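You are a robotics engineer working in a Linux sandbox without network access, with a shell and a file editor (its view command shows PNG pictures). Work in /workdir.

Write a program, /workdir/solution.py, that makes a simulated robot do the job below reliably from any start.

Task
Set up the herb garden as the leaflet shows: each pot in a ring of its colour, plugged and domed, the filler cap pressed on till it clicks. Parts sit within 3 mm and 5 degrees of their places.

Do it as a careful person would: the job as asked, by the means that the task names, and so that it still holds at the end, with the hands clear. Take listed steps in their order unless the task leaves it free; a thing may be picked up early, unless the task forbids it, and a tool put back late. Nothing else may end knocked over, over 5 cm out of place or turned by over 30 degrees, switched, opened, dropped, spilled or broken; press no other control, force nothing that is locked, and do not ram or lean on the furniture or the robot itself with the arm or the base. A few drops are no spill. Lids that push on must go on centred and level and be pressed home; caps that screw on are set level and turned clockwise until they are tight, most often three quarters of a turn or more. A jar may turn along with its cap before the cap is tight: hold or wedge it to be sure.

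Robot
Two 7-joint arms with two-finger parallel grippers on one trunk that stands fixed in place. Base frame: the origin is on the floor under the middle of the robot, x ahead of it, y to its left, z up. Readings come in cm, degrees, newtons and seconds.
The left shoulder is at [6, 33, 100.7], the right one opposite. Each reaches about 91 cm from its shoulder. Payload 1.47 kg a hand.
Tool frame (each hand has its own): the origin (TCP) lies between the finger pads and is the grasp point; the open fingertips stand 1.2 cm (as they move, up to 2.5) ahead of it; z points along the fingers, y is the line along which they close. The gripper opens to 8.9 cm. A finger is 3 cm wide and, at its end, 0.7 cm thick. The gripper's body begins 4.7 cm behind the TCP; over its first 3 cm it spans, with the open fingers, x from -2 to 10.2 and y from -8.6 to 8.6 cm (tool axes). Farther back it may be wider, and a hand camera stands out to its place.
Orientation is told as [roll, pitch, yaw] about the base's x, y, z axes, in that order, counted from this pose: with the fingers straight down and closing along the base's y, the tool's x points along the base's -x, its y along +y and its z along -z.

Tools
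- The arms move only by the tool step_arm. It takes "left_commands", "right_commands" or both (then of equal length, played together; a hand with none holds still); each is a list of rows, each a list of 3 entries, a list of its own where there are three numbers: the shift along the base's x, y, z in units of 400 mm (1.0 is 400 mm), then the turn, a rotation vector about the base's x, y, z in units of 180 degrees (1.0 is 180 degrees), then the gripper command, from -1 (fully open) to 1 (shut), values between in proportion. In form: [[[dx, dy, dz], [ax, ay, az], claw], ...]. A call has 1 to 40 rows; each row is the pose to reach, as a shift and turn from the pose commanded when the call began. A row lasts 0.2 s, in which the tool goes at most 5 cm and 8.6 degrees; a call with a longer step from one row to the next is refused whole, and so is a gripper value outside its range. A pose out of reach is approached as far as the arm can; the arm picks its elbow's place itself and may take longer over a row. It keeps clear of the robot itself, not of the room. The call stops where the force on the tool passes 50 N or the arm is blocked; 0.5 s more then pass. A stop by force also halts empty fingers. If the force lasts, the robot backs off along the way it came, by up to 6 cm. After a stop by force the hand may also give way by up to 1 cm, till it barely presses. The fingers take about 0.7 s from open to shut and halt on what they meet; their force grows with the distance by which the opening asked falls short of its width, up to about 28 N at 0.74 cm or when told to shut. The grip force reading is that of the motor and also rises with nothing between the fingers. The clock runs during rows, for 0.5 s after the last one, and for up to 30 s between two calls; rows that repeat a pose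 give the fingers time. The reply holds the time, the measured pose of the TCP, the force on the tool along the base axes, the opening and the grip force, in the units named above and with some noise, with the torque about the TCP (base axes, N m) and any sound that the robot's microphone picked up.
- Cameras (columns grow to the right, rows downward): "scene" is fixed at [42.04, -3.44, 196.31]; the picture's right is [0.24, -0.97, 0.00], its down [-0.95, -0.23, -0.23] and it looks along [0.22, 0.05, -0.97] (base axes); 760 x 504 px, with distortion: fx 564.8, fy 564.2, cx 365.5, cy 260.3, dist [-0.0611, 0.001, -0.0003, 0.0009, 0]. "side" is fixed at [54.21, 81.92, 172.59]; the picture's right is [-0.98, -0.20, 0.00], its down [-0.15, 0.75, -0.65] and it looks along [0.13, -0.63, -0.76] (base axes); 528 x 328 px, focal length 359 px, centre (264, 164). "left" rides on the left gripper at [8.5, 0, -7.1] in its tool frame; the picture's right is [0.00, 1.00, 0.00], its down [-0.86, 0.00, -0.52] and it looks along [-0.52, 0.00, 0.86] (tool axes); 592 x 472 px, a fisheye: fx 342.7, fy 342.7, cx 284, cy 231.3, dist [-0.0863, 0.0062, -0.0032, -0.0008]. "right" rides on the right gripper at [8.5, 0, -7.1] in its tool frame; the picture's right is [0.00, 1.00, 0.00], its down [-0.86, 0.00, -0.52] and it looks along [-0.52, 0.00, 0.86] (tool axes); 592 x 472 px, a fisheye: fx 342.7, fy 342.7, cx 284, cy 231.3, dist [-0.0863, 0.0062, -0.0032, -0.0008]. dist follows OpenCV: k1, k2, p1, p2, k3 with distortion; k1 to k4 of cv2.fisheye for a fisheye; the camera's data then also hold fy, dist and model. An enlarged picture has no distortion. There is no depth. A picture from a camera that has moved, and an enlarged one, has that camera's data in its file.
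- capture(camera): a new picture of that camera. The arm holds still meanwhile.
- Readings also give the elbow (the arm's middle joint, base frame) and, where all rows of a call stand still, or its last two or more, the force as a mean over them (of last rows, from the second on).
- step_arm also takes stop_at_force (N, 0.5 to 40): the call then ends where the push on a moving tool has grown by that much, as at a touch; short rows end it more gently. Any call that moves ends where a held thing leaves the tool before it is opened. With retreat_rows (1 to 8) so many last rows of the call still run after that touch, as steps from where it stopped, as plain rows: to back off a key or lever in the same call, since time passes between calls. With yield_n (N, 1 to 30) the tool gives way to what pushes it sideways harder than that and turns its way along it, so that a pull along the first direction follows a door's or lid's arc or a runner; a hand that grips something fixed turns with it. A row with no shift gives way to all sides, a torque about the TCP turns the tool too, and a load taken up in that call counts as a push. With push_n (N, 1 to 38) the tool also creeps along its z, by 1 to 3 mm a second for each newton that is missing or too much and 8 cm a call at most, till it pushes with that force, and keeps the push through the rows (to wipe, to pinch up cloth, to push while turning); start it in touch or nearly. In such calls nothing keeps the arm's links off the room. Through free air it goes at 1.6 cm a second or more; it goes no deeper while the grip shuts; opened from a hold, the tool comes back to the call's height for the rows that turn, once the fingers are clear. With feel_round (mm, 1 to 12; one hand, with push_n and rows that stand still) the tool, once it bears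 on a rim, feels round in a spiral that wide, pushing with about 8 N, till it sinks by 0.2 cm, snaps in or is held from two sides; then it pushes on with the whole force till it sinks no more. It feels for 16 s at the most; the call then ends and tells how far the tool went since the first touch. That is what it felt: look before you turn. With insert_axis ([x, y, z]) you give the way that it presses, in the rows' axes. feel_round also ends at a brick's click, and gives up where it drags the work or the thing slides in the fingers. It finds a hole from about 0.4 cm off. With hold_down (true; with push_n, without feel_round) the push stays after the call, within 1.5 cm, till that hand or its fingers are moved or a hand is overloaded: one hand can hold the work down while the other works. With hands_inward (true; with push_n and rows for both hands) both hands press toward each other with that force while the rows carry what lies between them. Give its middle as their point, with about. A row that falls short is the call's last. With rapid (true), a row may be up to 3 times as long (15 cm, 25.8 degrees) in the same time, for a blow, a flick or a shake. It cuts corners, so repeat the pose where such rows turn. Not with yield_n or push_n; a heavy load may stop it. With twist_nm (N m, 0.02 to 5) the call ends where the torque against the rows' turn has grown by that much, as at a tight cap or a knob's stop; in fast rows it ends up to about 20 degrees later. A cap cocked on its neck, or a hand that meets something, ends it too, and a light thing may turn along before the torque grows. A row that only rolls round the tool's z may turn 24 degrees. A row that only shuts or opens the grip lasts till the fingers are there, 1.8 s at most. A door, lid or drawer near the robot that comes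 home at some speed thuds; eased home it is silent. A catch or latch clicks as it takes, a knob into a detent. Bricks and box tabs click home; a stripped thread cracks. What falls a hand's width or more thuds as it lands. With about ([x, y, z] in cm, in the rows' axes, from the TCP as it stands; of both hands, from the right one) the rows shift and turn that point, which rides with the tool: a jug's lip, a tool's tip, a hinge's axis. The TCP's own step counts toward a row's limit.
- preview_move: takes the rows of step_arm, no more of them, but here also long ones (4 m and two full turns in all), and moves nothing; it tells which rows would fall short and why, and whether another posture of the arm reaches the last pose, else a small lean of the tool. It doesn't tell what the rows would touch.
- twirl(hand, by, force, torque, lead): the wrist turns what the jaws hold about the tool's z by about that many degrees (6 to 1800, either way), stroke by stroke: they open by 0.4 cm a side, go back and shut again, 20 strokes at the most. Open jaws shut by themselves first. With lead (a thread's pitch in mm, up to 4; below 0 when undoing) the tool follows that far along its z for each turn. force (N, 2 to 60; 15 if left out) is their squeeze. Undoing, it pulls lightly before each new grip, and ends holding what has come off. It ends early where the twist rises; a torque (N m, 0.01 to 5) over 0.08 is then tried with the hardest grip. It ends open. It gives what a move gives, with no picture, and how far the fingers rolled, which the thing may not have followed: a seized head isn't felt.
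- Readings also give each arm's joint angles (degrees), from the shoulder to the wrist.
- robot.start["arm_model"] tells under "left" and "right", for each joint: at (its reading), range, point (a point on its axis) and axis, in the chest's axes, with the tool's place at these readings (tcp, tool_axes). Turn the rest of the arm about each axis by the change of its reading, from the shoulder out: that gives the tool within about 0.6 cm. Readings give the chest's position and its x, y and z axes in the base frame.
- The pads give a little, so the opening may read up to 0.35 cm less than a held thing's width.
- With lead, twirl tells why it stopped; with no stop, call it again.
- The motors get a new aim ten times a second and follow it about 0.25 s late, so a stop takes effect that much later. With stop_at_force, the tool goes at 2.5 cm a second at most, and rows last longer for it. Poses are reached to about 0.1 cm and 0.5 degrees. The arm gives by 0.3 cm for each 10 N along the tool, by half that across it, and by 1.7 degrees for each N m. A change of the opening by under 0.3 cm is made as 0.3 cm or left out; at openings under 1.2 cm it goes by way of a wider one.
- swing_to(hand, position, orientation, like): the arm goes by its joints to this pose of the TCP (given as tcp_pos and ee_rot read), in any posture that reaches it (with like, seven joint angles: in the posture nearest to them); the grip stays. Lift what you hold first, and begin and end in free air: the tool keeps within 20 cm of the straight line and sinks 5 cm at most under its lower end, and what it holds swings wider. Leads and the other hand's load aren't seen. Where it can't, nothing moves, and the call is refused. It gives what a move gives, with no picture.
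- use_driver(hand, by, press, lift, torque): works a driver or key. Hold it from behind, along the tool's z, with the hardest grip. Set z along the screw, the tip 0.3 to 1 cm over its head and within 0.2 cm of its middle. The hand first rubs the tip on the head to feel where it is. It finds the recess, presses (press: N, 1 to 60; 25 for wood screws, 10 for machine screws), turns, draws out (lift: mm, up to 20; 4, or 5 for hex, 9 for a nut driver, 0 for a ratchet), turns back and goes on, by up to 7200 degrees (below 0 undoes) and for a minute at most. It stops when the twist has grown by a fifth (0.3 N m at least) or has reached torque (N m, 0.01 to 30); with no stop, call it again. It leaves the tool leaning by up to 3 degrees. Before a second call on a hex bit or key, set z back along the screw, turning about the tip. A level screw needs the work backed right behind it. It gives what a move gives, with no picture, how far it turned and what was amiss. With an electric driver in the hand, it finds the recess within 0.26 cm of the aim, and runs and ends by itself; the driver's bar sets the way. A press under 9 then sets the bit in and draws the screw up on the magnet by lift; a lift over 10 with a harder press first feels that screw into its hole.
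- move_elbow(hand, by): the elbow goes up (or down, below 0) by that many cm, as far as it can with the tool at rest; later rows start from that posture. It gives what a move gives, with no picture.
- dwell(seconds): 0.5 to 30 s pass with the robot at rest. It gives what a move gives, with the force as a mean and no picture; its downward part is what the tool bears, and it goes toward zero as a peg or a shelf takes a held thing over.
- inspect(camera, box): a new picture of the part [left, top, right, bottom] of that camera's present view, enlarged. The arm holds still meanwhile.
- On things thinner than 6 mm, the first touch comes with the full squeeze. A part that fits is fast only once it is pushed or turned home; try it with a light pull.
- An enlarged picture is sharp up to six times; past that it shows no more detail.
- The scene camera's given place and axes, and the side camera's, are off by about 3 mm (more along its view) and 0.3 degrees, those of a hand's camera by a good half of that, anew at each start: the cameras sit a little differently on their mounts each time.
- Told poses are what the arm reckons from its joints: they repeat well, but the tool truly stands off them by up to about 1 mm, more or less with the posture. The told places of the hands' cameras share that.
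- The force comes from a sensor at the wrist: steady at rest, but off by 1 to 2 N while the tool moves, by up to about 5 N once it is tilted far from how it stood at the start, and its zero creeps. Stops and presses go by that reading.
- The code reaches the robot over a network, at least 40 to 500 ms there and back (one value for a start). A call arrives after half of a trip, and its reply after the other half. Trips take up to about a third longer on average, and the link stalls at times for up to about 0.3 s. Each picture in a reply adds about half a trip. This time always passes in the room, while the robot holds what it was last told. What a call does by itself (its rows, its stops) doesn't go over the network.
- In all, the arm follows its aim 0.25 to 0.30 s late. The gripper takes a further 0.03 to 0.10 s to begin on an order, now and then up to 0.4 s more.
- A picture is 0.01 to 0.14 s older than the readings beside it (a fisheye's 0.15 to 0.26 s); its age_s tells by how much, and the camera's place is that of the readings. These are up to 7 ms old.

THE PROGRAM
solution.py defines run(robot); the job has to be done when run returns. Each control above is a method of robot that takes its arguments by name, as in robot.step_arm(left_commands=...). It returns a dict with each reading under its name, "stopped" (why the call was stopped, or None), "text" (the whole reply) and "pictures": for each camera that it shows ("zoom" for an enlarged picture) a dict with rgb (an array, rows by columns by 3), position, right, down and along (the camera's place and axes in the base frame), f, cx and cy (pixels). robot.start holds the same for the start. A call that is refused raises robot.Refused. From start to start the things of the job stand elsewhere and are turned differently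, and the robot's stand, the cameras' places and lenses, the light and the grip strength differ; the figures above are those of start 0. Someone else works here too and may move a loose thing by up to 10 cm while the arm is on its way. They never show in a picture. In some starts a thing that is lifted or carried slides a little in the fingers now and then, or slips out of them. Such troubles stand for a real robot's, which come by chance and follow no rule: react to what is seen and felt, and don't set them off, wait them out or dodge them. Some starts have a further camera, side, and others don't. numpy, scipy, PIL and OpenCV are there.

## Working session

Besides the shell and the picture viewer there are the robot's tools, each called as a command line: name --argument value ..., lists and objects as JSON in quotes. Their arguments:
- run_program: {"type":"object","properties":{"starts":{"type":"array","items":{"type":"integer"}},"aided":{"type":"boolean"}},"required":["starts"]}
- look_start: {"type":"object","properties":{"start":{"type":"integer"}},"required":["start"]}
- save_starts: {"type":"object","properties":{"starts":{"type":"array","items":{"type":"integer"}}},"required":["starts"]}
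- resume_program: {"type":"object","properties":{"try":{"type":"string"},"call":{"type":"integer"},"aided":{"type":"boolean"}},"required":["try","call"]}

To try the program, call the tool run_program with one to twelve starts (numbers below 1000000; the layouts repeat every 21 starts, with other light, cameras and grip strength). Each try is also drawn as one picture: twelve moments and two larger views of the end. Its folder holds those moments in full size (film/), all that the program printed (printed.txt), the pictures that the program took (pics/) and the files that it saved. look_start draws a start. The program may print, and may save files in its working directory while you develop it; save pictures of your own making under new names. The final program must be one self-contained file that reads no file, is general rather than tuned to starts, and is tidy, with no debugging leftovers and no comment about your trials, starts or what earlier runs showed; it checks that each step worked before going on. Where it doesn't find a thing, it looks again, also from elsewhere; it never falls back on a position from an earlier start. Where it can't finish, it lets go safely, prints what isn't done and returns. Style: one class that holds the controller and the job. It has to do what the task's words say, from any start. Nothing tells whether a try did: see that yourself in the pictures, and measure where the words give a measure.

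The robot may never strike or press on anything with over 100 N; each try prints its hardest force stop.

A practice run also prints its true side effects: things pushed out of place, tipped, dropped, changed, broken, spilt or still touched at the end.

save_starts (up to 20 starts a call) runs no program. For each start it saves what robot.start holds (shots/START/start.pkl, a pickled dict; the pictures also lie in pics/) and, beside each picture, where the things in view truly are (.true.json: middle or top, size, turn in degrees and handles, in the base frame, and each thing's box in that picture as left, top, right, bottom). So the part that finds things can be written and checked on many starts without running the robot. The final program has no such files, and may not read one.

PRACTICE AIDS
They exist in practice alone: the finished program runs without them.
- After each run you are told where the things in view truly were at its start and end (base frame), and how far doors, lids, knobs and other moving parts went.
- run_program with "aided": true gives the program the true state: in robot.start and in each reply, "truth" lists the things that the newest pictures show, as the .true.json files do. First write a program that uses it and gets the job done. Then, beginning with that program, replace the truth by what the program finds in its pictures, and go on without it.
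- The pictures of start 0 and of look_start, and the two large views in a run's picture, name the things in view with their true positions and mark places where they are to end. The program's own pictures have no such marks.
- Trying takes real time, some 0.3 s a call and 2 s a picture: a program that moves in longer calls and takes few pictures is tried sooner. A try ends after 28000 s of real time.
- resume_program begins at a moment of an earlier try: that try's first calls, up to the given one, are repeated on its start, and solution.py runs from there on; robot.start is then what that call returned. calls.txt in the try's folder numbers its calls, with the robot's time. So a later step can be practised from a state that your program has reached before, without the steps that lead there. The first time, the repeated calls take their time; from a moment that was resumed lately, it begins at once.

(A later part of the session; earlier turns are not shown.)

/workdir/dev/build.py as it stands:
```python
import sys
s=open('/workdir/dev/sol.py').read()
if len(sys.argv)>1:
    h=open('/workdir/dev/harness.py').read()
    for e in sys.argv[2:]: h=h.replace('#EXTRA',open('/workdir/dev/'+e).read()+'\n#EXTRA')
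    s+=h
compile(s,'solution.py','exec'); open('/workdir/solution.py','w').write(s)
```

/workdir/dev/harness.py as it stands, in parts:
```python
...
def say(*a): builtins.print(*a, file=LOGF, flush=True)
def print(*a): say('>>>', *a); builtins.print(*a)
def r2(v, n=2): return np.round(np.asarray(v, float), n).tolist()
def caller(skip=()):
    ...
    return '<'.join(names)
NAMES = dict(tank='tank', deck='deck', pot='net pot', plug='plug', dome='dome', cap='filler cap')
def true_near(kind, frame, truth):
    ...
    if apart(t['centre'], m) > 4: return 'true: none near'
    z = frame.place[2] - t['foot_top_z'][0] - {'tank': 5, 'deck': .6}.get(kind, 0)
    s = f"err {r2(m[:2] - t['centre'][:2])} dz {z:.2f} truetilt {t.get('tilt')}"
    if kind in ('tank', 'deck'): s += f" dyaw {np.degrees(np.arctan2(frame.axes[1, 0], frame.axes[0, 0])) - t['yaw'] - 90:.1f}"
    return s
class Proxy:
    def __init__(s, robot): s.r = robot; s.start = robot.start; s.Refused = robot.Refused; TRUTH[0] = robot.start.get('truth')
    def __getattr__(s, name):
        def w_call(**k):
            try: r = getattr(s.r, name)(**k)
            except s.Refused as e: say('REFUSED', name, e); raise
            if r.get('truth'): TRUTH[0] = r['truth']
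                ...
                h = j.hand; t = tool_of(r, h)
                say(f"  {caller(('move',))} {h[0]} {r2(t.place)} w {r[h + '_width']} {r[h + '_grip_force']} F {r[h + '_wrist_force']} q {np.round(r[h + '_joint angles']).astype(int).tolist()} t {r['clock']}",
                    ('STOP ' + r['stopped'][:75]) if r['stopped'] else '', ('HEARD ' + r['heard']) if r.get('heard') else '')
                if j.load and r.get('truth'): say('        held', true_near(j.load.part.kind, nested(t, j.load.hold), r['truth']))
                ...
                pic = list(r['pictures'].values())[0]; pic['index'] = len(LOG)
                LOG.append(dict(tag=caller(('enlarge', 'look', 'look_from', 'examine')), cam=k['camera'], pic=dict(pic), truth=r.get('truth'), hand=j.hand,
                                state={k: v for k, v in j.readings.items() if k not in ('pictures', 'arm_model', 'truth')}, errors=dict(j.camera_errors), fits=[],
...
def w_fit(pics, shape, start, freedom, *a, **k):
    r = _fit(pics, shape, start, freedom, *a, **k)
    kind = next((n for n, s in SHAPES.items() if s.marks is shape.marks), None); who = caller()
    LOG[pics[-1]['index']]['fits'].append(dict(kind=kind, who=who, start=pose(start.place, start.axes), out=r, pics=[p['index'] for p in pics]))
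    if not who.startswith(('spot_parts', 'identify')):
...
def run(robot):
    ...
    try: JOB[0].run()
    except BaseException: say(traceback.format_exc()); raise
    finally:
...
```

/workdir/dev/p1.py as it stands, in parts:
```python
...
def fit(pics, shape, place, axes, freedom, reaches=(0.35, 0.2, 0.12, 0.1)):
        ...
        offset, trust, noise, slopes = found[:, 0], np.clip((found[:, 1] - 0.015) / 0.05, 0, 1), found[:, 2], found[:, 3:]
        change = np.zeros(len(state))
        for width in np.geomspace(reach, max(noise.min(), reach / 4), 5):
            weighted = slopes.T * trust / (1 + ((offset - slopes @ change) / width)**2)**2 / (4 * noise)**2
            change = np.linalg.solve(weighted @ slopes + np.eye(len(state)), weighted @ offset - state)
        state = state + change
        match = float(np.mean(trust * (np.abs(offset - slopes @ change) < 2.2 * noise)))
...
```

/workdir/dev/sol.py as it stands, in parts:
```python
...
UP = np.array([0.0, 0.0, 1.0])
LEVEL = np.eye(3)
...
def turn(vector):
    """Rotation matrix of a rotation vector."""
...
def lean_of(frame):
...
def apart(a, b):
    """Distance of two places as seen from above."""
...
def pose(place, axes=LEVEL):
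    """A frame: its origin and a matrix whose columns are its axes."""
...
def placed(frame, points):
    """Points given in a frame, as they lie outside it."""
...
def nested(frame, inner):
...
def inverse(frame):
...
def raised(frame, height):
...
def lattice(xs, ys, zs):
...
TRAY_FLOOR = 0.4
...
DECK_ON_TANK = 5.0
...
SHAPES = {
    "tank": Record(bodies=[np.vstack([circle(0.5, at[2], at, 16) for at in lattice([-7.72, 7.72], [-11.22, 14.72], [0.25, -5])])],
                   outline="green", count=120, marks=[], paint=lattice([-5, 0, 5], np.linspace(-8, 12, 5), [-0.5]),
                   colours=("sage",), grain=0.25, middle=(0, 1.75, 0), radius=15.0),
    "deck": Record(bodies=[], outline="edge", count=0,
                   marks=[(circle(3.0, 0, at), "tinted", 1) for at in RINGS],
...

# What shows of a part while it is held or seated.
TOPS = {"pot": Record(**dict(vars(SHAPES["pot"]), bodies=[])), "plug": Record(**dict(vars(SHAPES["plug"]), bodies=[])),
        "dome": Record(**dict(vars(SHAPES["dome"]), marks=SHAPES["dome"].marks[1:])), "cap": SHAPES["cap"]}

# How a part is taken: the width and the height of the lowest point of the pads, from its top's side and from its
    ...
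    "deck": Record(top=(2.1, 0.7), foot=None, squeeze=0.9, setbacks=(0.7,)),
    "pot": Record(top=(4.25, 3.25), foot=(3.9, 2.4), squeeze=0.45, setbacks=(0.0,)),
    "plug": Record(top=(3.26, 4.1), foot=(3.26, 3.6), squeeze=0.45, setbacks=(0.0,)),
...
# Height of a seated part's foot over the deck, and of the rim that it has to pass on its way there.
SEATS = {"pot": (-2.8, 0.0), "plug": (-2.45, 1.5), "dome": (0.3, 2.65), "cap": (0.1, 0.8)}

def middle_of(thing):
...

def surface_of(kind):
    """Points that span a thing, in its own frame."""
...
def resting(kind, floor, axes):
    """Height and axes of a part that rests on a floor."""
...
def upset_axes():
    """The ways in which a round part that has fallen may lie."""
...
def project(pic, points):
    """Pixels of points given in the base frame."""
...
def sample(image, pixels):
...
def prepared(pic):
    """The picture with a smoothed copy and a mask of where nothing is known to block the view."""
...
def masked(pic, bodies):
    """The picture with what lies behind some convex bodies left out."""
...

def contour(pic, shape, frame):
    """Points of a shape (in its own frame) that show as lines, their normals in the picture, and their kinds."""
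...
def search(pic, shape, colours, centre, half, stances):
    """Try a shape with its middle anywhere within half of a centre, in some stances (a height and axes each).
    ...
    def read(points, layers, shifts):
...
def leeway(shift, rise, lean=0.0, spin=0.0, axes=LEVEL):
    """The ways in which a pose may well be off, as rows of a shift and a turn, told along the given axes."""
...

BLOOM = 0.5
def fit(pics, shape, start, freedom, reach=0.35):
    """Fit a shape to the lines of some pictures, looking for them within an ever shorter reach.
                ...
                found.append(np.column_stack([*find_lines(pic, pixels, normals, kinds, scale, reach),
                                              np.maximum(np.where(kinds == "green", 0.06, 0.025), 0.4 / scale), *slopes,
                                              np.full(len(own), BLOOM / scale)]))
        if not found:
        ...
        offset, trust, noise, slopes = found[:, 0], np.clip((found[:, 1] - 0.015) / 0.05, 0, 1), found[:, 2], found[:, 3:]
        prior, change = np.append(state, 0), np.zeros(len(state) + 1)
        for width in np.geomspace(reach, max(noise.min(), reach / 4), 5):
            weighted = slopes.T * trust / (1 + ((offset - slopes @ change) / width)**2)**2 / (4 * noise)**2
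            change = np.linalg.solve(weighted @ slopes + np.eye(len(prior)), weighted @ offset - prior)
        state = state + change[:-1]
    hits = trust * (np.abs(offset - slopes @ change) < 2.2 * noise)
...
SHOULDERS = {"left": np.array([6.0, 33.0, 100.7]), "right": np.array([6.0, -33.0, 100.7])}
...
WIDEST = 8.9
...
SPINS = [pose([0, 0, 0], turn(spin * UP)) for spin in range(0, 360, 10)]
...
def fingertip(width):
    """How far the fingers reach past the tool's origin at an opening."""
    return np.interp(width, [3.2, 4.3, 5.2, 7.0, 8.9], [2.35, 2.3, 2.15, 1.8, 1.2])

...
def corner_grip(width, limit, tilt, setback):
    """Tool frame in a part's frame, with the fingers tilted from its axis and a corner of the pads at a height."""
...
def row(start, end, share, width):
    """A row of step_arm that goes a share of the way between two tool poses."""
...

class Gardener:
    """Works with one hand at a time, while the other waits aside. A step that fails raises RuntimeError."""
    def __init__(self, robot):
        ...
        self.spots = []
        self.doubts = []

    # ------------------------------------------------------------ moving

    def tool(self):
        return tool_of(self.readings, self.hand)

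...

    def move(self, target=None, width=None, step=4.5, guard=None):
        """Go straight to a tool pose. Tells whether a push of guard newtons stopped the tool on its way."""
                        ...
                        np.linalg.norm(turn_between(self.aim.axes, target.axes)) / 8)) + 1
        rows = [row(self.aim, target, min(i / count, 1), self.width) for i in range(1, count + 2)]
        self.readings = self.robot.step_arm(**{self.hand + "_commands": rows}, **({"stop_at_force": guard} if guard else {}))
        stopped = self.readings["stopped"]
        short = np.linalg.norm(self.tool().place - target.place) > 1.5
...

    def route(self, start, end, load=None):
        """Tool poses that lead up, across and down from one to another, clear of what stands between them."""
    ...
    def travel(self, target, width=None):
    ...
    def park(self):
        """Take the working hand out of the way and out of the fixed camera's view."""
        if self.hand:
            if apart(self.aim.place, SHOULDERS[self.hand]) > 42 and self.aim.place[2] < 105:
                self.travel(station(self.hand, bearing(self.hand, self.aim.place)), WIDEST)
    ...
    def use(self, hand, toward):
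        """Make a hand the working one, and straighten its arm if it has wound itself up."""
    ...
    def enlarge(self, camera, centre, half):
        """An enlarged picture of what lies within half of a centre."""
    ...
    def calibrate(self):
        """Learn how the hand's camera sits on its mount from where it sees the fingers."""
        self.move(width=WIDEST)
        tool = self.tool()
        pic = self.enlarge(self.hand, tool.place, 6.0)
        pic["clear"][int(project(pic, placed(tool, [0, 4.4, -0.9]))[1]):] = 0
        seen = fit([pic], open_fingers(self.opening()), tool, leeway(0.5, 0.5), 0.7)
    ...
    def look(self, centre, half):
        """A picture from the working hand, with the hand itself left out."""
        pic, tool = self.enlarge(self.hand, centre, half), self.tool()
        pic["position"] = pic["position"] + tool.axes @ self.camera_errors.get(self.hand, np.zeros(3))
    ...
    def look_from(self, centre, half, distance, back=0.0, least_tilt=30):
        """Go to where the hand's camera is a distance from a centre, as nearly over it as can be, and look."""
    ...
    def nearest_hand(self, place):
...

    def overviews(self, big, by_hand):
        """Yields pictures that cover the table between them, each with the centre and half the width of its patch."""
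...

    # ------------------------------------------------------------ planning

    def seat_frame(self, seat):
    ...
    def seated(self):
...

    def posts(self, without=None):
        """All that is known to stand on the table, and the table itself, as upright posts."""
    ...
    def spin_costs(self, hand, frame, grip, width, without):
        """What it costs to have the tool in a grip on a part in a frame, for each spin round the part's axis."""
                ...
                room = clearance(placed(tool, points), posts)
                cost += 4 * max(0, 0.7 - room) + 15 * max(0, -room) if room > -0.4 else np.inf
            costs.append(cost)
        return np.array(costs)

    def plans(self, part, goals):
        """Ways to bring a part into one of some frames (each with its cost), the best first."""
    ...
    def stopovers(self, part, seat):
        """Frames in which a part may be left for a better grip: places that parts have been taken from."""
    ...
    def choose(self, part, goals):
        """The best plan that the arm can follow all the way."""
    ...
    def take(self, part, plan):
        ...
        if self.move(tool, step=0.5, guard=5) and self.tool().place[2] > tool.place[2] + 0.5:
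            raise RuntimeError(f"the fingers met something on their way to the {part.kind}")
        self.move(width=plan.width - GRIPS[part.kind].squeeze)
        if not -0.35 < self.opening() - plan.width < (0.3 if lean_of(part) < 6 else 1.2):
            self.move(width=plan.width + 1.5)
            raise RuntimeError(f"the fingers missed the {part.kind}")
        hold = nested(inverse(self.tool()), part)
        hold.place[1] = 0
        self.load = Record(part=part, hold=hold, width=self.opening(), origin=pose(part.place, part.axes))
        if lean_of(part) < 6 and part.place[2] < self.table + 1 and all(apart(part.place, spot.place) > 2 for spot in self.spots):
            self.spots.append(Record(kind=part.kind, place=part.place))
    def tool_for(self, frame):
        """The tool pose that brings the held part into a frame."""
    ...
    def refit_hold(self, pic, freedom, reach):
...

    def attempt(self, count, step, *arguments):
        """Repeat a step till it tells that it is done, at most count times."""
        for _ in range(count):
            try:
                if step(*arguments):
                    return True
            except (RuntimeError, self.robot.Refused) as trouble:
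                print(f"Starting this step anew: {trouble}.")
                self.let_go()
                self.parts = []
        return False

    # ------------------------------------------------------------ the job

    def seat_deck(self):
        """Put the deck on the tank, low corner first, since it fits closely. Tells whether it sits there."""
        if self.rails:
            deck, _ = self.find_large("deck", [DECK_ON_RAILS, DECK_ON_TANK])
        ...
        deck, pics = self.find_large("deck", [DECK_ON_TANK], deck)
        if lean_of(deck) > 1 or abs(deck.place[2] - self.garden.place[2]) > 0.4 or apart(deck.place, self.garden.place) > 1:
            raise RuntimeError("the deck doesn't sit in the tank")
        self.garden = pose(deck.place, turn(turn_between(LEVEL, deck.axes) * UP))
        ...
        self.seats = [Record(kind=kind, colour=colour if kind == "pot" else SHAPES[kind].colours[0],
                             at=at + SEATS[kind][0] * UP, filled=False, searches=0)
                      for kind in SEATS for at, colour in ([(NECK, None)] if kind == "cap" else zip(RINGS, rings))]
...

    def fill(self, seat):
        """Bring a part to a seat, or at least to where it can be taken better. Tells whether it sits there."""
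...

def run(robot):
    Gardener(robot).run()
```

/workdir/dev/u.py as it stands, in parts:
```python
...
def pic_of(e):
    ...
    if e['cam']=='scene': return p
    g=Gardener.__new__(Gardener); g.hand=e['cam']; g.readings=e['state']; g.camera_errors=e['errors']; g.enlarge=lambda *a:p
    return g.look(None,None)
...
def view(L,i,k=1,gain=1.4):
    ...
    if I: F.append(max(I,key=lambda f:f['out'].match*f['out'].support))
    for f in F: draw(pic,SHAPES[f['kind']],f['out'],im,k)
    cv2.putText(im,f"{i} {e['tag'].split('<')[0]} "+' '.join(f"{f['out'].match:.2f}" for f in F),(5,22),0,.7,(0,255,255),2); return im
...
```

```bash
cd /workdir
python3 - <<'EOF'
s=open('/workdir/dev/sol.py').read()
def rep(a,b,n=1):
    global s
    assert s.count(a)==n,(a,s.count(a)); s=s.replace(a,b)
rep('''0.4 / scale), *slopes,
                                              np.full(len(own), BLOOM / scale)]))''','''0.4 / scale), *slopes]))''')
rep('''        prior, change = np.append(state, 0), np.zeros(len(state) + 1)
        for width''','''        change = np.zeros(len(state))
        for width''')
rep('''np.eye(len(prior)), weighted @ offset - prior)
        state = state + change[:-1]''','''np.eye(len(state)), weighted @ offset - state)
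        state = state + change''')
rep('''BLOOM = 0.5
''','')
rep('''# What shows of a part while it is held or seated.
TOPS = {"pot": Record(**dict(vars(SHAPES["pot"]), bodies=[])), "plug": Record(**dict(vars(SHAPES["plug"]), bodies=[])),
        "dome": Record(**dict(vars(SHAPES["dome"]), marks=SHAPES["dome"].marks[1:])), "cap": SHAPES["cap"]}
''','''# What is sure to show of a seated part.
TOPS = {kind: Record(bodies=[], middle=SHAPES[kind].middle, marks=[mark for mark in SHAPES[kind].marks if mark[2] == 1])
        for kind in ("pot", "plug", "dome", "cap")}
''')
rep('''"pot": Record(top=(4.25, 3.25)''','''"pot": Record(top=(4.25, 3.35)''')
rep('''np.interp(width, [3.2, 4.3, 5.2, 7.0, 8.9], [2.35, 2.3, 2.15, 1.8, 1.2])''','''np.interp(width, [0.0, 3.2, 4.3, 5.2, 7.0, 8.9], [2.5, 2.35, 2.3, 2.15, 1.8, 1.2])''')
rep('''"cap": (0.1, 0.8)}''','''"cap": (0.15, 0.8)}''')
a=s.index('class Gardener:')
open('/workdir/dev/head.py','w').write(s[:a])
open('/workdir/dev/body.py','w').write(s[a:])
s=open('/workdir/dev/body.py').read()

rep('''        self.doubts = []

''','''        self.doubts = []
        self.misses = []
        self.first_sight = None
        self.clicked = False

''')
rep('''    def move(self, target=None, width=None, step=4.5, guard=None):''','''    def send(self, rows, **options):
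        self.readings = self.robot.step_arm(**{self.hand + "_commands": rows}, **options)
        self.clicked |= any(sound in (self.readings.get("heard") or "") for sound in ("click", "snap"))

    def move(self, target=None, width=None, step=4.5, guard=None):''')
rep('''        rows = [row(self.aim, target, min(i / count, 1), self.width) for i in range(1, count + 2)]
        self.readings = self.robot.step_arm(**{self.hand + "_commands": rows}, **({"stop_at_force": guard} if guard else {}))
''','''        self.send([row(self.aim, target, min(i / count, 1), self.width) for i in range(1, count + 2)],
                  **({"stop_at_force": guard} if guard else {}))
''')
rep('''    def route(self, start''','''    def push(self, force, **options):
        """Push straight down on what the tool touches."""
        self.send([row(self.aim, self.aim, 0, self.width)] * 8, push_n=force, insert_axis=[0, 0, -1], **options)

    def ease_off(self, height):
        """End a push. The arm springs under load, so only afterwards do its readings tell where it was sent."""
        self.send([row(self.aim, raised(self.aim, height), min(i / 8, 1), self.width) for i in range(1, 11)])
        self.aim = self.tool()

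    def route(self, start''')
rep('''and self.aim.place[2] < 105:''','''and self.aim.place[2] < 100:''')
rep('''        self.move(width=WIDEST)
        tool = self.tool()
''','''        self.move(width=WIDEST)
        self.readings = self.robot.dwell(seconds=0.6)
        tool = self.tool()
''')
rep('''        """A picture from the working hand, with the hand itself left out."""
''','''        """A picture from the working hand once it has come to rest, with the hand itself left out."""
        self.readings = self.robot.dwell(seconds=0.6)
''')
a=s.index('    def overviews'); b=s.index('    # ------------------------------------------------------------ planning')
s=s[:a]+'''    def look_twice(self, thing):
        """Pictures of a thing from two sides."""
        radius = SHAPES[thing.kind].radius
        return [self.look_from(middle_of(thing), 0.8 * radius + 5.5, 21 + radius, back) for back in (8, 0)]

    def whole_scene(self):
        self.park()
        return prepared(self.robot.capture(camera="scene")["pictures"]["scene"])

    def overviews(self, big, by_hand):
        """Yields pictures that cover the table between them, each with the centre and half the width of its patch."""
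        tiles = lattice([60, 84], np.arange(-54, 67, 24), [self.table + 2])
        if by_hand:
            for centre in tiles[np.argsort(tiles[:, 1], kind="stable")]:
                self.use("left" if centre[1] > 0 else "right", centre)
                yield self.look_from(centre, 30 if big else 17, 50, least_tilt=60), centre, 12
        elif big:
            yield self.whole_scene(), tiles.mean(0), 60
        else:
            self.park()
            for centre in tiles:
                yield self.enlarge("scene", centre, 17), centre, 12

    def identify(self, pics, thing, stances, freedom):
        """The frame near a thing's supposed place that some pictures bear out best."""
        shape = SHAPES[thing.kind]
        tries = search(pics[-1], shape, [thing.colour] if thing.colour else shape.colours, middle_of(thing), 3.5, stances)
        frames = [fit(pics, shape, frame, freedom, 0.6) for frame in tries[:min(2 * len(stances), 14)]]
        return max(frames, key=lambda frame: frame.support * frame.match, default=Record(match=0.0, support=0.0))

    def find_large(self, kind, heights, known=None):
        """Measure the tank, the deck or both in one: where it is thought to be, else where some camera finds it."""
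        shape = SHAPES[kind]
        stances = [(self.table + height, turn(yaw * UP)) for height in heights for yaw in range(-30, 31, 3)]
        for source in ("memory", "scene", "hand")[known is None:]:
            tries = [known] if source == "memory" else sorted(
                (frame for pic, centre, half in self.overviews(True, source == "hand")
                 for frame in search(pic, shape, shape.colours, centre, half, stances)), key=lambda frame: -frame.score)
            for guess in tries[:1] + [frame for frame in tries if apart(frame.place, tries[0].place) > 6][:1]:
                thing = Record(kind=kind, colour=None, place=guess.place, axes=guess.axes)
                self.use(self.nearest_hand(thing.place + [0, 15, 0]), thing.place)
                pics = self.look_twice(thing)
                seen = self.identify([self.uncovered(pic) for pic in pics], thing, stances,
                                     leeway(1, 1, 4 if kind == "deck" else 0, 3))
                if seen.match > 0.5:
                    thing.place, thing.axes = seen.place, seen.axes
                    return thing, pics
        raise RuntimeError(f"the {kind} can't be found")

    def survey(self, by_hand=False):
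        """List the loose parts that are still needed. Where upright ones don't suffice, look for fallen ones."""
        views = list(self.overviews(False, by_hand))
        self.parts = [part for part in self.parts if self.seat_under(part)]
        for kind, colour in dict.fromkeys(sort_of(seat) for seat in self.seats if not seat.filled):
            need = (sum(sort_of(seat) == (kind, colour) and not seat.filled for seat in self.seats)
                    - sum(sort_of(part) == (kind, colour) for part in self.parts))
            floors = self.table + TRAY_FLOOR, self.garden.place[2]
            found = self.spot_parts(views, kind, colour, [(floors[0], LEVEL)])
            if sum(part.quality > 0.35 for part in found) < need:
                stances = [resting(kind, floor, axes) for floor in floors for axes in [LEVEL] + upset_axes()]
                found = distinct([part for part in found if part.quality > 0.35],
                                 self.spot_parts(views, kind, colour, stances, self.whole_scene()))
            self.parts += found[:max(need, 0)]

    def spot_parts(self, views, kind, colour, stances, scene=None):
        """What looks like loose parts of one sort in some overviews, the likeliest first.

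        With a new picture of the scene, places that look just as they did at the start count for less."""
        shape, found = SHAPES[kind], []
        known = [middle_of(thing) for thing in self.seated() + self.parts if thing.kind == kind]
        for pic, centre, half in views:
            frames = [frame for frame in search(pic, shape, [colour], centre, half + 1, stances) if frame.score > 0.4]
            for frame in frames if scene else []:
                frame.score *= np.clip(change_at(self.first_sight, scene, placed(frame, shape.paint)) / 0.08, 0.4, 1)
            tried = []
            for frame in sorted(frames, key=lambda frame: -frame.score):
                middle = placed(frame, shape.middle)
                if len(tried) < 14 and all(apart(middle, other) > 2.5 for other in tried + known):
                    tried.append(middle)
                    seen = fit([pic], shape, frame, leeway(0.4, 0.05, 8 * (lean_of(frame) > 1)))
                    doubts = sum(other == kind and apart(middle, place) < 2.5 for other, place in self.doubts)
                    found.append(Record(kind=kind, colour=colour, place=seen.place, axes=seen.axes, doubts=doubts,
                                        quality=frame.score * seen.match * 0.6**doubts))
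        return distinct(sorted((part for part in found if part.quality > 0.12), key=lambda part: -part.quality))

    def measure(self, part, pics):
        """Find out just how a loose part stands or lies."""
        shape, thought = SHAPES[part.kind], middle_of(part)
        on_deck = (np.abs(placed(inverse(self.garden), thought) - [0, 1.75, 0])[:2] < [9, 14]).all()
        floor = self.garden.place[2] if on_deck else self.table + TRAY_FLOOR
        seen = self.identify(pics, part, [resting(part.kind, floor, LEVEL)], leeway(0.5, 0.7, 6))
        if seen.match < 0.65 or lean_of(seen) > 6:
            floors = [floor, floor + 1.5, floor - 1.5] if on_deck else [floor]
            upset = self.identify(pics, part, [resting(part.kind, z, axes) for z in floors for axes in [LEVEL] + upset_axes()],
                                  leeway(0.5, 1.0, 12, 12))
            seen = upset if upset.match > 1.1 * seen.match else seen
        if seen.match < 0.45 or any(apart(placed(seen, shape.middle), middle_of(thing)) < 1.5
                                    for thing in self.seated() if thing.kind == part.kind):
            self.parts.remove(part)
            raise RuntimeError(f"the {part.kind} isn't where it was seen")
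        if lean_of(seen) < 6:
            seen = fit(pics, shape, pose(placed(seen, shape.middle) - shape.middle), leeway(0.3, 0.4), 0.2)
        part.place, part.axes = seen.place, seen.axes
        error = (middle_of(part) - thought) * [1, 1, 0]
        if np.linalg.norm(error) < 2 and not on_deck:
            for other in self.parts:
                other.place = other.place + error * (other is not part)

    def uncovered(self, pic):
        """The picture with the opaque parts on the deck and in the hand left out."""
        things = self.seated() + ([Record(kind=self.load.part.kind, **vars(nested(self.tool(), self.load.hold)))] if self.load else [])
        return masked(pic, [placed(thing, body) for thing in things if thing.kind != "dome"
                            for body in SHAPES[thing.kind].bodies[thing.kind == "pot" and thing.place[2] < self.garden.place[2]:]])

    def refit_garden(self, pics):
        """Follow the small shifts of the light tank."""
        seen = fit([self.uncovered(pic) for pic in pics], SHAPES["garden"], self.garden, leeway(0.3, 0, 0, 0.4), 0.5)
        if seen.match > 0.45:
            self.garden = pose(seen.place, seen.axes)
        elif 0 < seen.match < 0.3:
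            raise RuntimeError("the garden isn't where it was")

    def sits(self, seat, pics):
        """Whether some pictures show a part in its seat."""
        frame = self.seat_frame(seat)
        seen = fit(pics, TOPS[seat.kind], frame, leeway(0.3, 0.3))
        return seen.match > 0.6 and apart(seen.place, frame.place) < 0.3 and abs(seen.place[2] - frame.place[2]) < 0.5

    def review(self):
        """Measure the garden anew, and open the seats whose uppermost part doesn't look right."""
        self.garden, pics = self.find_large("garden", [DECK_ON_TANK], self.garden)
        for seat in [seat for seat in self.seats if seat.filled and not any(other.filled for other in self.stack(seat, 1))]:
            if not self.sits(seat, pics):
                seat.filled = False
                self.parts.append(Record(kind=seat.kind, colour=seat.colour, doubts=0, **vars(self.seat_frame(seat))))

'''+s[b:]
rep('''    def posts(self, without=None):''','''    def stack(self, seat, way):
        """The seats right above (1) or below (-1) a seat."""
        return [other for other in self.seats if apart(other.at, seat.at) < 1 and way * (other.at[2] - seat.at[2]) > 0]

    def seat_under(self, part):
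        """The open seat that a loose part has been left at, if any."""
        return next((seat for seat in self.seats if sort_of(seat) == sort_of(part) and not seat.filled
                     and apart(part.place, self.seat_frame(seat).place) < 1.5), None)

    def posts(self, without=None):''')
rep('''if room > -0.4 else np.inf
''','''if room > -0.4 else np.inf
                cost += 3 * sum(apart(miss.place, tool.place) < 2.5 and abs(miss.axes[:, 1] @ tool.axes[:, 1]) > 0.8
                                for miss in self.misses)
''')
rep('''            raise RuntimeError(f"the fingers met something''','''            self.misses.append(tool)
            raise RuntimeError(f"the fingers met something''')
rep('''            self.move(width=plan.width + 1.5)
''','''            self.misses.append(tool)
            self.move(width=plan.width + 1.5)
''')
a=s.index('    def attempt'); b=s.index('    # ------------------------------------------------------------ the job')
s=s[:a]+'''    def attempt(self, count, step, *arguments):
        """Repeat a step till it tells that it is done, at most count times."""
        for _ in range(count):
            try:
                if self.unsure and self.seats:
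                    self.review()
                    self.survey()
                self.unsure = False
                if step(*arguments):
                    return True
            except (RuntimeError, self.robot.Refused) as trouble:
                print(f"Looking again: {trouble}.")
                self.unsure = True
                self.let_go()
        return False

'''+s[b:]
rep('''        self.clicked = False

''','''        self.unsure = False
        self.clicked = False

''')
rep('''        if lean_of(deck) > 1 or abs(deck.place[2] - self.garden.place[2]) > 0.4 or apart(deck.place, self.garden.place) > 1:
''','''        if placed(deck, surface_of("deck"))[:, 2].max() > self.garden.place[2] + 0.65 or apart(deck.place, self.garden.place) > 1:
''')
rep('''filled=False, searches=0)''','''filled=False)''')
a=s.index('    def fill'); b=s.index('def run(robot)')
s=s[:a]+'''    def part_for(self, seat):
        """The part to try next: one that has been left at the seat, else the leftmost of the surest."""
        for by_hand in (None, False, True):
            if by_hand is not None:
                self.survey(by_hand)
            parts = [part for part in self.parts if sort_of(part) == sort_of(seat) and self.seat_under(part) in (None, seat)]
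            if parts and (by_hand or min(part.doubts for part in parts) < 3):
                part = min(parts, key=lambda part: (self.seat_under(part) is None, part.doubts, lean_of(part) > 6, -part.place[1]))
                self.doubts.append((part.kind, middle_of(part)))
                return part
        raise RuntimeError(f"no {seat.kind} can be found")

    def fill(self, seat):
        """Bring a part to a seat, or at least to where it can be taken better. Tells whether it sits there."""
        def goals():
            return [(0, self.seat_frame(seat))] * bool(lean_of(part) < 40) + self.stopovers(part, seat)

        part = self.part_for(seat)
        rough = self.plans(part, goals()[:2]) if lean_of(part) < 6 else []
        self.use(rough[0].hand if rough else self.nearest_hand(part.place), part.place)
        pics = self.look_twice(part)
        if self.seat_under(part):
            self.refit_garden(pics)
            seat.filled = self.sits(seat, pics)
        if not seat.filled:
            self.measure(part, pics)
            plan = self.choose(part, goals())
            self.take(part, plan)
            if apart(plan.end.place, self.seat_frame(seat).place) > 0.1:
                self.set_down(plan.end)
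                return False
            self.insert(seat, plan.end.axes)
            seat.filled = self.sits(seat, [self.look(middle_of(part), 6)])
        if seat.filled:
            self.parts.remove(part)
        return seat.filled

    def insert(self, seat, axes):
        """Lower the held part into its seat and let go."""
        def frame(height):
            return pose(self.seat_frame(seat).place + height * UP, axes)

        rim = SEATS[seat.kind][1] - SEATS[seat.kind][0]
        self.travel(self.tool_for(frame(rim + 1.3)))
        for _ in range(3):
            pic = self.look(frame(rim + 1.3).place, 10)
            self.refit_garden([pic])
            self.refit_hold(pic, leeway((0.25, 0.03), 0.25, (1, 4), 1, self.tool().axes), 0.4)
            self.move(self.tool_for(frame(rim + 0.8)), step=1)
            height = self.lower(frame(0))
            if seat.kind == "cap" and 0.35 < height < rim + 0.4:
                self.push(9, feel_round=4)
                self.ease_off(0.9)
                height = self.lower(frame(0))
            if -0.7 < height < min(0.7 * rim, 0.8):
                return self.release()
            self.move(self.tool_for(frame(rim + 1.3)), step=1)
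        raise RuntimeError(f"the {seat.kind} doesn't go in")

    def press_cap(self):
        """Press the cap home with the shut fingers, harder and harder. Tells whether it has clicked."""
        seat, options = self.seats[-1], []
        if self.clicked or not seat.filled:
            return self.clicked
        frame = self.seat_frame(seat)
        for hand in SHOULDERS:
            for tilt in range(20, 61, 5):
                grip = corner_grip(0, 1.9, tilt, 0)
                costs = self.spin_costs(hand, frame, grip, 0, None)
                options.append((costs.min() + 0.03 * tilt + 0.5 * (hand != self.hand), hand, nested(nested(frame, SPINS[costs.argmin()]), grip)))
        _, hand, tool = min(options, key=lambda option: option[0])
        self.use(hand, frame.place)
        self.travel(raised(tool, 2), 0)
        if not self.move(raised(tool, -0.7), step=0.25, guard=3) or self.tool().place[2] > tool.place[2] + 0.45:
            seat.filled = False
            raise RuntimeError("the cap isn't on its neck")
        for force in (12, 20, 27, 33, 38):
            self.push(force, yield_n=10)
            if self.clicked or self.readings["stopped"]:
                break
        self.ease_off(8)
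        return self.clicked

    def fill_seats(self, kinds):
        """Fill the open seats of some kinds of part in their order. Tells whether a review then finds them filled."""
        seats = [seat for seat in self.seats if seat.kind in kinds]
        for seat in seats:
            if not seat.filled and all(other.filled for other in self.stack(seat, -1)):
                self.attempt(5, self.fill, seat)
        if "cap" in kinds:
            self.attempt(2, self.press_cap)
        self.review()
        return all(seat.filled for seat in seats)

    def run(self):
        for self.hand in SHOULDERS:
            self.aim = self.tool()
            self.park()
        self.first_sight = self.whole_scene()
        if self.attempt(5, self.seat_deck):
            for stage in range(len(SEATS)):
                self.attempt(2, self.fill_seats, list(SEATS)[:stage + 1])
        self.park()
        undone = [f"a {seat.kind} isn't in its seat" for seat in self.seats if not seat.filled]
        undone += ["the deck isn't on the tank"] * (not self.seats) + ["the cap hasn't clicked"] * (not self.clicked)
        print("Not done: " + "; ".join(undone) + "." if undone else "The herb garden is set up.")


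'''+s[b:]
body=s
s=open('/workdir/dev/head.py').read()
rep('''def surface_of(kind):''','''def sort_of(thing):
    return thing.kind, thing.colour


def distinct(*lists):
    """The parts of some lists, without those that stand where an earlier one does."""
    kept = []
    for part in sum(lists, []):
        if all(apart(middle_of(part), middle_of(other)) > 2.5 for other in kept):
            kept.append(part)
    return kept


def surface_of(kind):''')
rep('''def contour(pic''','''def change_at(before, after, points):
    """By what share the look of some points differs between two pictures of a fixed camera."""
    old, new = (sample(pic["soft"], project(pic, points)[None]) for pic in (before, after))
    return float(np.abs(new - old).mean() / (old.mean() + 25))


def contour(pic''')
open('/workdir/dev/sol.py','w').write(s+body)
EOF
rm dev/head.py dev/body.py; python3 dev/build.py; grep -n "parts.remove\|in (None, seat)" dev/sol.py
```

```text
796:            self.parts.remove(part)
1044:            parts = [part for part in self.parts if sort_of(part) == sort_of(seat) and self.seat_under(part) in (None, seat)]
1073:            self.parts.remove(part)
```

```bash
cd /workdir; python3 - <<'EOF'
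s=open('/workdir/dev/sol.py').read()
def rep(a,b,n=1):
    global s
    assert s.count(a)==n,(a,s.count(a)); s=s.replace(a,b)
rep('self.parts.remove(part)','self.forget(part)',2)
rep('self.seat_under(part) in (None, seat)','(self.seat_under(part) or seat) is seat')
rep('''    def measure(self, part, pics):''','''    def forget(self, part):
        self.parts = [other for other in self.parts if other is not part]

    def measure(self, part, pics):''')
rep('''            if not self.sits(seat, pics):
''','''            if not (seat.kind == "cap" and self.clicked or self.sits(seat, pics)):
''')
rep('''        hold.place[1] = 0
''','''        hold.place[1] = 0
        self.clicked &= part.kind != "cap"
''')
rep('''        things = self.seated() + ([Record(kind=self.load.part.kind, **vars(nested(self.tool(), self.load.hold)))] if self.load else [])
        return masked(pic, [placed(thing, body) for thing in things if thing.kind != "dome"
                            for body in SHAPES[thing.kind].bodies[thing.kind == "pot" and thing.place[2] < self.garden.place[2]:]])
''','''        things = self.seated()
        if self.load:
            things.append(Record(kind=self.load.part.kind, **vars(nested(self.tool(), self.load.hold))))
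        return masked(pic, [np.maximum(placed(thing, body), [-np.inf, -np.inf, self.garden.place[2]])
                            for thing in things if thing.kind != "dome" for body in SHAPES[thing.kind].bodies])
''')
open('/workdir/dev/sol.py','w').write(s)
s=open('/workdir/dev/harness.py').read()
rep("NAMES = dict(tank='tank',","LIMIT = [900]; COUNT = [0]\nclass Enough(BaseException): pass\nNAMES = dict(garden='deck', tank='tank',")
rep("{'tank': 5, 'deck': .6}","{'tank': 5, 'deck': .6, 'garden': .6}")
rep("if kind in ('tank', 'deck'):","if kind in ('tank', 'deck', 'garden'):")
rep("""            try: r = getattr(s.r, name)(**k)
""","""            COUNT[0] += 1
            if COUNT[0] > LIMIT[0]: raise Enough()
            try: r = HOOK[0](s.r, name, k)
""")
rep("class Proxy:","HOOK = [lambda robot, name, k: getattr(robot, name)(**k)]\nclass Proxy:")
rep("caller(('move',))","caller(('move', 'send'))")
rep("('HEARD ' + r['heard']) if r.get('heard') else '')","('HEARD ' + r['heard']) if r.get('heard') else '', ('TEXT ' + ' '.join(l for l in r['text'].split('\\n') if not l.startswith(('left', 'right', 'chest', 'clock')))) if 'feel_round' in k else '')")
rep("('enlarge', 'look', 'look_from', 'examine')","('enlarge', 'look', 'look_from', 'look_twice')")
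rep("kind = next((n for n, s in SHAPES.items() if s.marks is shape.marks), None);","kind = next((n for n, s in list(SHAPES.items()) + list(TOPS.items()) if s is shape), None);")
rep("dict(kind=kind, who=who,","dict(kind=kind, top=any(s is shape for s in TOPS.values()), who=who,")
rep("""    except BaseException: say(""","""    except Enough: print('CALL LIMIT')
    except BaseException: say(""")
open('/workdir/dev/harness.py','w').write(s)
s=open('/workdir/dev/u.py').read()
rep("g.enlarge=lambda *a:p","g.enlarge=lambda *a:p; g.robot=Record(dwell=lambda **k:e['state'])")
rep("draw(pic,SHAPES[f['kind']],","draw(pic,(TOPS if f.get('top') else SHAPES)[f['kind']],")
open('/workdir/dev/u.py','w').write(s)
EOF
cat > dev/x_cap.py <<'EOF'
_seat_deck = Gardener.seat_deck
def w_seat_deck(self):
    r = _seat_deck(self); self.seats = self.seats[-1:]; return r
Gardener.seat_deck = w_seat_deck
_fs = Gardener.fill_seats
Gardener.fill_seats = lambda self, kinds: _fs(self, kinds) if 'cap' in kinds else True
_insert = Gardener.insert
def w_insert(self, seat, axes):
    def frame(h, d=(0, 0)): return pose(self.seat_frame(seat).place + [*d, h], axes)
    self.travel(self.tool_for(frame(2, (-3, -1))))
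    self.refit_garden([self.look(frame(2).place, 10)]); self.look(frame(0).place, 3)
    self.move(self.tool_for(frame(2)))
    pic = self.look(frame(2).place, 10); self.refit_garden([pic])
    self.refit_hold(pic, leeway((0.25, 0.03), 0.25, (1, 4), 1, self.tool().axes), 0.4)
    out = []
    for d in [(0, 0)] + [(s * r, 0) for r in (.1, .2) for s in (1, -1)] + [(0, s * r) for r in (.1, .2) for s in (1, -1)]:
        self.move(self.tool_for(frame(1.1, d)), step=1); h = self.lower(frame(0, d)); out.append((d, round(h, 2)))
        self.move(raised(self.aim, 1.2 - h), step=1)
    print(out)
    pic = self.look(frame(2).place, 10); self.refit_garden([pic])
    d = (0.25, 0.15)
    self.move(self.tool_for(frame(1.1, d)), step=1); h = self.lower(frame(0, d))
    self.push(9, feel_round=4); print('felt', round(h, 2), r2(nested(self.tool(), self.load.hold).place - frame(0).place))
    self.ease_off(0.9); print('eased', r2(nested(self.tool(), self.load.hold).place - frame(0).place))
    self.release()
Gardener.insert = w_insert
EOF
python3 dev/build.py dev x_cap.py
```

```text
(no output)
```

run_program --starts '[2,10,8,5]' --aided true

```text
start 2: the program ran to its end; ended at 259 s after 174 calls; force stops 0; side effects: none; picture: runs/014_start2/film.png
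truly, at the start (base frame, cm): herb garden tank middle [76.4, 18.2, 78.7], turned -91.0 degrees; pot deck middle [78.2, 48.0, 79.3], turned -90.0 degrees; green net pot middle [58.0, 57.0, 78.5], turned -90.0 degrees; peat plug middle [62.1, 28.5, 78.9], turned -90.0 degrees; grow dome middle [62.1, -2.5, 78.7], turned -101.0 degrees; yellow net pot middle [58.0, 39.0, 78.5], turned -90.0 degrees; peat plug middle [57.3, 24.5, 78.9], turned -90.0 degrees; grow dome middle [68.4, -9.1, 78.7], turned -101.0 degrees; purple net pot middle [65.2, 48.0, 78.5], turned -90.0 degrees; peat plug middle [62.1, 20.5, 78.9], turned -90.0 degrees; grow dome middle [60.2, -13.1, 78.7], turned -101.0 degrees; purple net pot middle [65.2, 57.0, 78.5], turned -90.0 degrees; peat plug middle [56.1, 13.6, 78.9], turned -110.0 degrees; grow dome middle [66.2, -18.5, 78.7], turned -18.0 degrees; green net pot middle [65.2, 39.0, 78.5], turned -90.0 degrees; peat plug middle [62.1, 12.5, 78.9], turned -90.0 degrees
truly, at the end (base frame, cm): herb garden tank middle [76.0, 18.2, 78.7], turned -92.0 degrees; pot deck middle [76.0, 18.2, 82.1], turned -92.0 degrees; green net pot middle [58.0, 57.0, 78.5], turned -90.0 degrees; peat plug middle [62.1, 28.5, 78.9], turned -90.0 degrees; grow dome middle [62.1, -2.5, 78.7], turned -100.0 degrees; yellow net pot middle [58.0, 39.0, 78.5], turned -90.0 degrees; peat plug middle [57.3, 24.5, 78.9], turned -90.0 degrees; grow dome middle [68.4, -9.2, 78.7], turned -100.0 degrees; purple net pot middle [65.2, 48.0, 78.5], turned -90.0 degrees; peat plug middle [62.1, 20.5, 78.9], turned -90.0 degrees; grow dome middle [60.2, -13.1, 78.7], turned -100.0 degrees; purple net pot middle [65.2, 57.0, 78.5], turned -90.0 degrees; peat plug middle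 [56.1, 13.6, 78.9], turned -110.0 degrees; grow dome middle [66.2, -18.5, 78.7], turned -18.0 degrees; green net pot middle [65.2, 39.0, 78.5], turned -90.0 degrees; peat plug middle [62.1, 12.5, 78.9], turned -90.0 degrees
Looking again: the fingers met something on their way to the cap.
[((0, 0), np.float64(-0.24)), ((0.1, 0), np.float64(0.36)), ((-0.1, 0), np.float64(-0.25)), ((0.2, 0), np.float64(0.43)), ((-0.2, 0), np.float64(0.4)), ((0, 0.1), np.float64(0.41)), ((0, -0.1), np.float64(0.4)), ((0, 0.2), np.float64(0.42)), ((0, -0.2), np.float64(0.41))]
felt 0.39 [0.05, -0.04, -0.37]
eased [-0.47, 0.41, -0.37]
The herb garden is set up.

start 10: the program ran to its end; ended at 183 s after 138 calls; force stops 0; side effects: none; picture: runs/014_start10/film.png
truly, at the start (base frame, cm): herb garden tank middle [86.2, 13.0, 78.7], turned -90.0 degrees; pot deck middle [88.2, 43.0, 79.3], turned -90.0 degrees; green net pot middle [68.0, 52.0, 78.5], turned -90.0 degrees; peat plug middle [72.1, 23.5, 78.9], turned -90.0 degrees; grow dome middle [67.4, -7.4, 78.7], turned 112.0 degrees; yellow net pot middle [68.0, 34.0, 78.5], turned -90.0 degrees; peat plug middle [67.3, 19.5, 78.9], turned -90.0 degrees; grow dome middle [74.8, -11.4, 78.7], turned -90.0 degrees; purple net pot middle [75.2, 43.0, 78.5], turned -90.0 degrees; peat plug middle [72.1, 15.5, 78.9], turned -90.0 degrees; grow dome middle [67.4, -16.9, 78.7], turned -90.0 degrees; purple net pot middle [75.2, 52.0, 78.5], turned -90.0 degrees; peat plug middle [67.3, 11.5, 78.9], turned -90.0 degrees; grow dome middle [74.9, -22.2, 78.7], turned -90.0 degrees; green net pot middle [75.2, 34.0, 78.5], turned -90.0 degrees; peat plug middle [72.1, 7.5, 78.9], turned -90.0 degrees
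truly, at the end (base frame, cm): herb garden tank middle [86.1, 13.1, 78.7], turned -90.0 degrees; pot deck middle [86.1, 13.0, 82.1], turned -90.0 degrees; green net pot middle [68.0, 52.0, 78.5], turned -90.0 degrees; peat plug middle [72.1, 23.5, 78.9], turned -90.0 degrees; grow dome middle [67.4, -7.4, 78.7], turned 112.0 degrees; yellow net pot middle [68.0, 34.0, 78.5], turned -90.0 degrees; peat plug middle [67.3, 19.5, 78.9], turned -90.0 degrees; grow dome middle [74.8, -11.4, 78.7], turned -90.0 degrees; purple net pot middle [75.2, 43.0, 78.5], turned -90.0 degrees; peat plug middle [72.1, 15.5, 78.9], turned -90.0 degrees; grow dome middle [67.4, -16.9, 78.7], turned -90.0 degrees; purple net pot middle [75.2, 52.0, 78.5], turned -90.0 degrees; peat plug middle [67.3, 11.5, 78.9], turned -90.0 degrees; grow dome middle [74.9, -22.2, 78.7], turned -90.0 degrees; green net pot middle [75.2, 34.0, 78.5], turned -90.0 degrees; peat plug middle [72.1, 7.5, 78.9], turned -90.0 degrees
[((0, 0), np.float64(0.51)), ((0.1, 0), np.float64(0.48)), ((-0.1, 0), np.float64(0.39)), ((0.2, 0), np.float64(0.47)), ((-0.2, 0), np.float64(-0.17)), ((0, 0.1), np.float64(0.38)), ((0, -0.1), np.float64(0.36)), ((0, 0.2), np.float64(0.25)), ((0, -0.2), np.float64(0.55))]
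felt 0.35 [0.15, -0.05, -0.22]
eased [0.15, -0.05, 0.54]
The herb garden is set up.

start 8: the program ran to its end; ended at 181 s after 135 calls; force stops 0; side effects: none; picture: runs/014_start8/film.png
truly, at the start (base frame, cm): herb garden tank middle [83.1, 8.1, 78.7], turned -89.0 degrees; pot deck middle [83.2, 38.0, 79.3], turned -90.0 degrees; green net pot middle [61.6, 46.7, 78.5], turned 146.0 degrees; peat plug middle [67.1, 17.0, 78.9], turned -90.0 degrees; grow dome middle [63.1, -14.4, 78.7], turned 163.0 degrees; yellow net pot middle [63.0, 29.0, 78.5], turned -90.0 degrees; peat plug middle [62.3, 13.1, 78.9], turned -90.0 degrees; grow dome middle [71.0, -18.2, 78.7], turned -86.0 degrees; purple net pot middle [70.2, 38.0, 78.5], turned -90.0 degrees; peat plug middle [67.5, 7.2, 78.9], turned -25.0 degrees; grow dome middle [64.2, -22.8, 78.7], turned 171.0 degrees; purple net pot middle [70.2, 47.0, 78.5], turned -90.0 degrees; peat plug middle [62.2, 5.1, 78.9], turned -90.0 degrees; grow dome middle [71.8, -29.0, 78.7], turned -86.0 degrees; green net pot middle [70.2, 29.0, 78.5], turned -90.0 degrees; peat plug middle [67.0, 1.0, 78.9], turned -90.0 degrees
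truly, at the end (base frame, cm): herb garden tank middle [83.1, 8.0, 78.7], turned -89.0 degrees; pot deck middle [83.2, 7.9, 82.1], turned -89.0 degrees; green net pot middle [61.6, 46.7, 78.5], turned 146.0 degrees; peat plug middle [67.1, 17.0, 78.9], turned -90.0 degrees; grow dome middle [63.1, -14.4, 78.7], turned 163.0 degrees; yellow net pot middle [63.0, 29.0, 78.5], turned -90.0 degrees; peat plug middle [62.3, 13.1, 78.9], turned -90.0 degrees; grow dome middle [71.0, -18.2, 78.7], turned -86.0 degrees; purple net pot middle [70.2, 38.0, 78.5], turned -90.0 degrees; peat plug middle [67.5, 7.2, 78.9], turned -25.0 degrees; grow dome middle [64.2, -22.8, 78.7], turned 171.0 degrees; purple net pot middle [70.2, 47.0, 78.5], turned -90.0 degrees; peat plug middle [62.2, 5.1, 78.9], turned -90.0 degrees; grow dome middle [71.8, -29.0, 78.7], turned -86.0 degrees; green net pot middle [70.2, 29.0, 78.5], turned -90.0 degrees; peat plug middle [67.0, 1.0, 78.9], turned -90.0 degrees
[((0, 0), np.float64(-0.24)), ((0.1, 0), np.float64(0.42)), ((-0.1, 0), np.float64(-0.24)), ((0.2, 0), np.float64(0.42)), ((-0.2, 0), np.float64(-0.25)), ((0, 0.1), np.float64(0.42)), ((0, -0.1), np.float64(0.42)), ((0, 0.2), np.float64(0.4)), ((0, -0.2), np.float64(0.41))]
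felt 0.4 [0.14, -0.11, -0.23]
eased [0.19, -0.18, 0.58]
The herb garden is set up.

start 5: the program ran to its end; ended at 172 s after 136 calls; force stops 0; side effects: none; picture: runs/014_start5/film.png
truly, at the start (base frame, cm): herb garden tank middle [76.2, 13.0, 78.7], turned -90.0 degrees; pot deck middle [78.2, 43.0, 79.3], turned -90.0 degrees; green net pot middle [58.0, 52.0, 78.5], turned -90.0 degrees; peat plug middle [62.1, 23.5, 78.9], turned -90.0 degrees; grow dome middle [59.0, -6.7, 78.7], turned -86.0 degrees; yellow net pot middle [56.6, 35.2, 78.5], turned 93.0 degrees; peat plug middle [56.4, 17.6, 78.9], turned 74.0 degrees; grow dome middle [66.8, -11.5, 78.7], turned -86.0 degrees; purple net pot middle [65.2, 43.0, 78.5], turned -90.0 degrees; peat plug middle [62.1, 15.5, 78.9], turned -90.0 degrees; grow dome middle [60.3, -20.7, 78.7], turned 94.0 degrees; purple net pot middle [65.2, 52.0, 78.5], turned -90.0 degrees; peat plug middle [57.3, 11.5, 78.9], turned -90.0 degrees; grow dome middle [67.5, -22.3, 78.7], turned -86.0 degrees; green net pot middle [65.2, 34.0, 78.5], turned -90.0 degrees; peat plug middle [62.1, 7.5, 78.9], turned -90.0 degrees
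truly, at the end (base frame, cm): herb garden tank middle [76.2, 12.9, 78.7], turned -90.0 degrees; pot deck middle [76.1, 12.8, 82.1], turned -90.0 degrees; green net pot middle [58.0, 52.0, 78.5], turned -90.0 degrees; peat plug middle [62.1, 23.5, 78.9], turned -90.0 degrees; grow dome middle [67.1, -7.4, 78.7], turned -99.0 degrees; yellow net pot middle [56.6, 35.2, 78.5], turned 93.0 degrees; peat plug middle [56.4, 17.6, 78.9], turned 74.0 degrees; grow dome middle [73.6, -13.4, 78.7], turned -100.0 degrees; purple net pot middle [65.2, 43.0, 78.5], turned -90.0 degrees; peat plug middle [62.1, 15.5, 78.9], turned -90.0 degrees; grow dome middle [65.3, -19.6, 78.7], turned 80.0 degrees; purple net pot middle [65.2, 52.0, 78.5], turned -90.0 degrees; peat plug middle [57.3, 11.5, 78.9], turned -90.0 degrees; grow dome middle [71.8, -23.9, 78.7], turned -100.0 degrees; green net pot middle [65.2, 34.0, 78.5], turned -90.0 degrees; peat plug middle [62.1, 7.5, 78.9], turned -90.0 degrees
[((0, 0), np.float64(1.07)), ((0.1, 0), np.float64(1.06)), ((-0.1, 0), np.float64(1.07)), ((0.2, 0), np.float64(1.06)), ((-0.2, 0), np.float64(1.06)), ((0, 0.1), np.float64(1.06)), ((0, -0.1), np.float64(1.01)), ((0, 0.2), np.float64(1.07)), ((0, -0.2), np.float64(0.99))]
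felt 1.04 [0.22, -0.17, 0.14]
eased [0.26, -0.17, 0.98]
The herb garden is set up.
```

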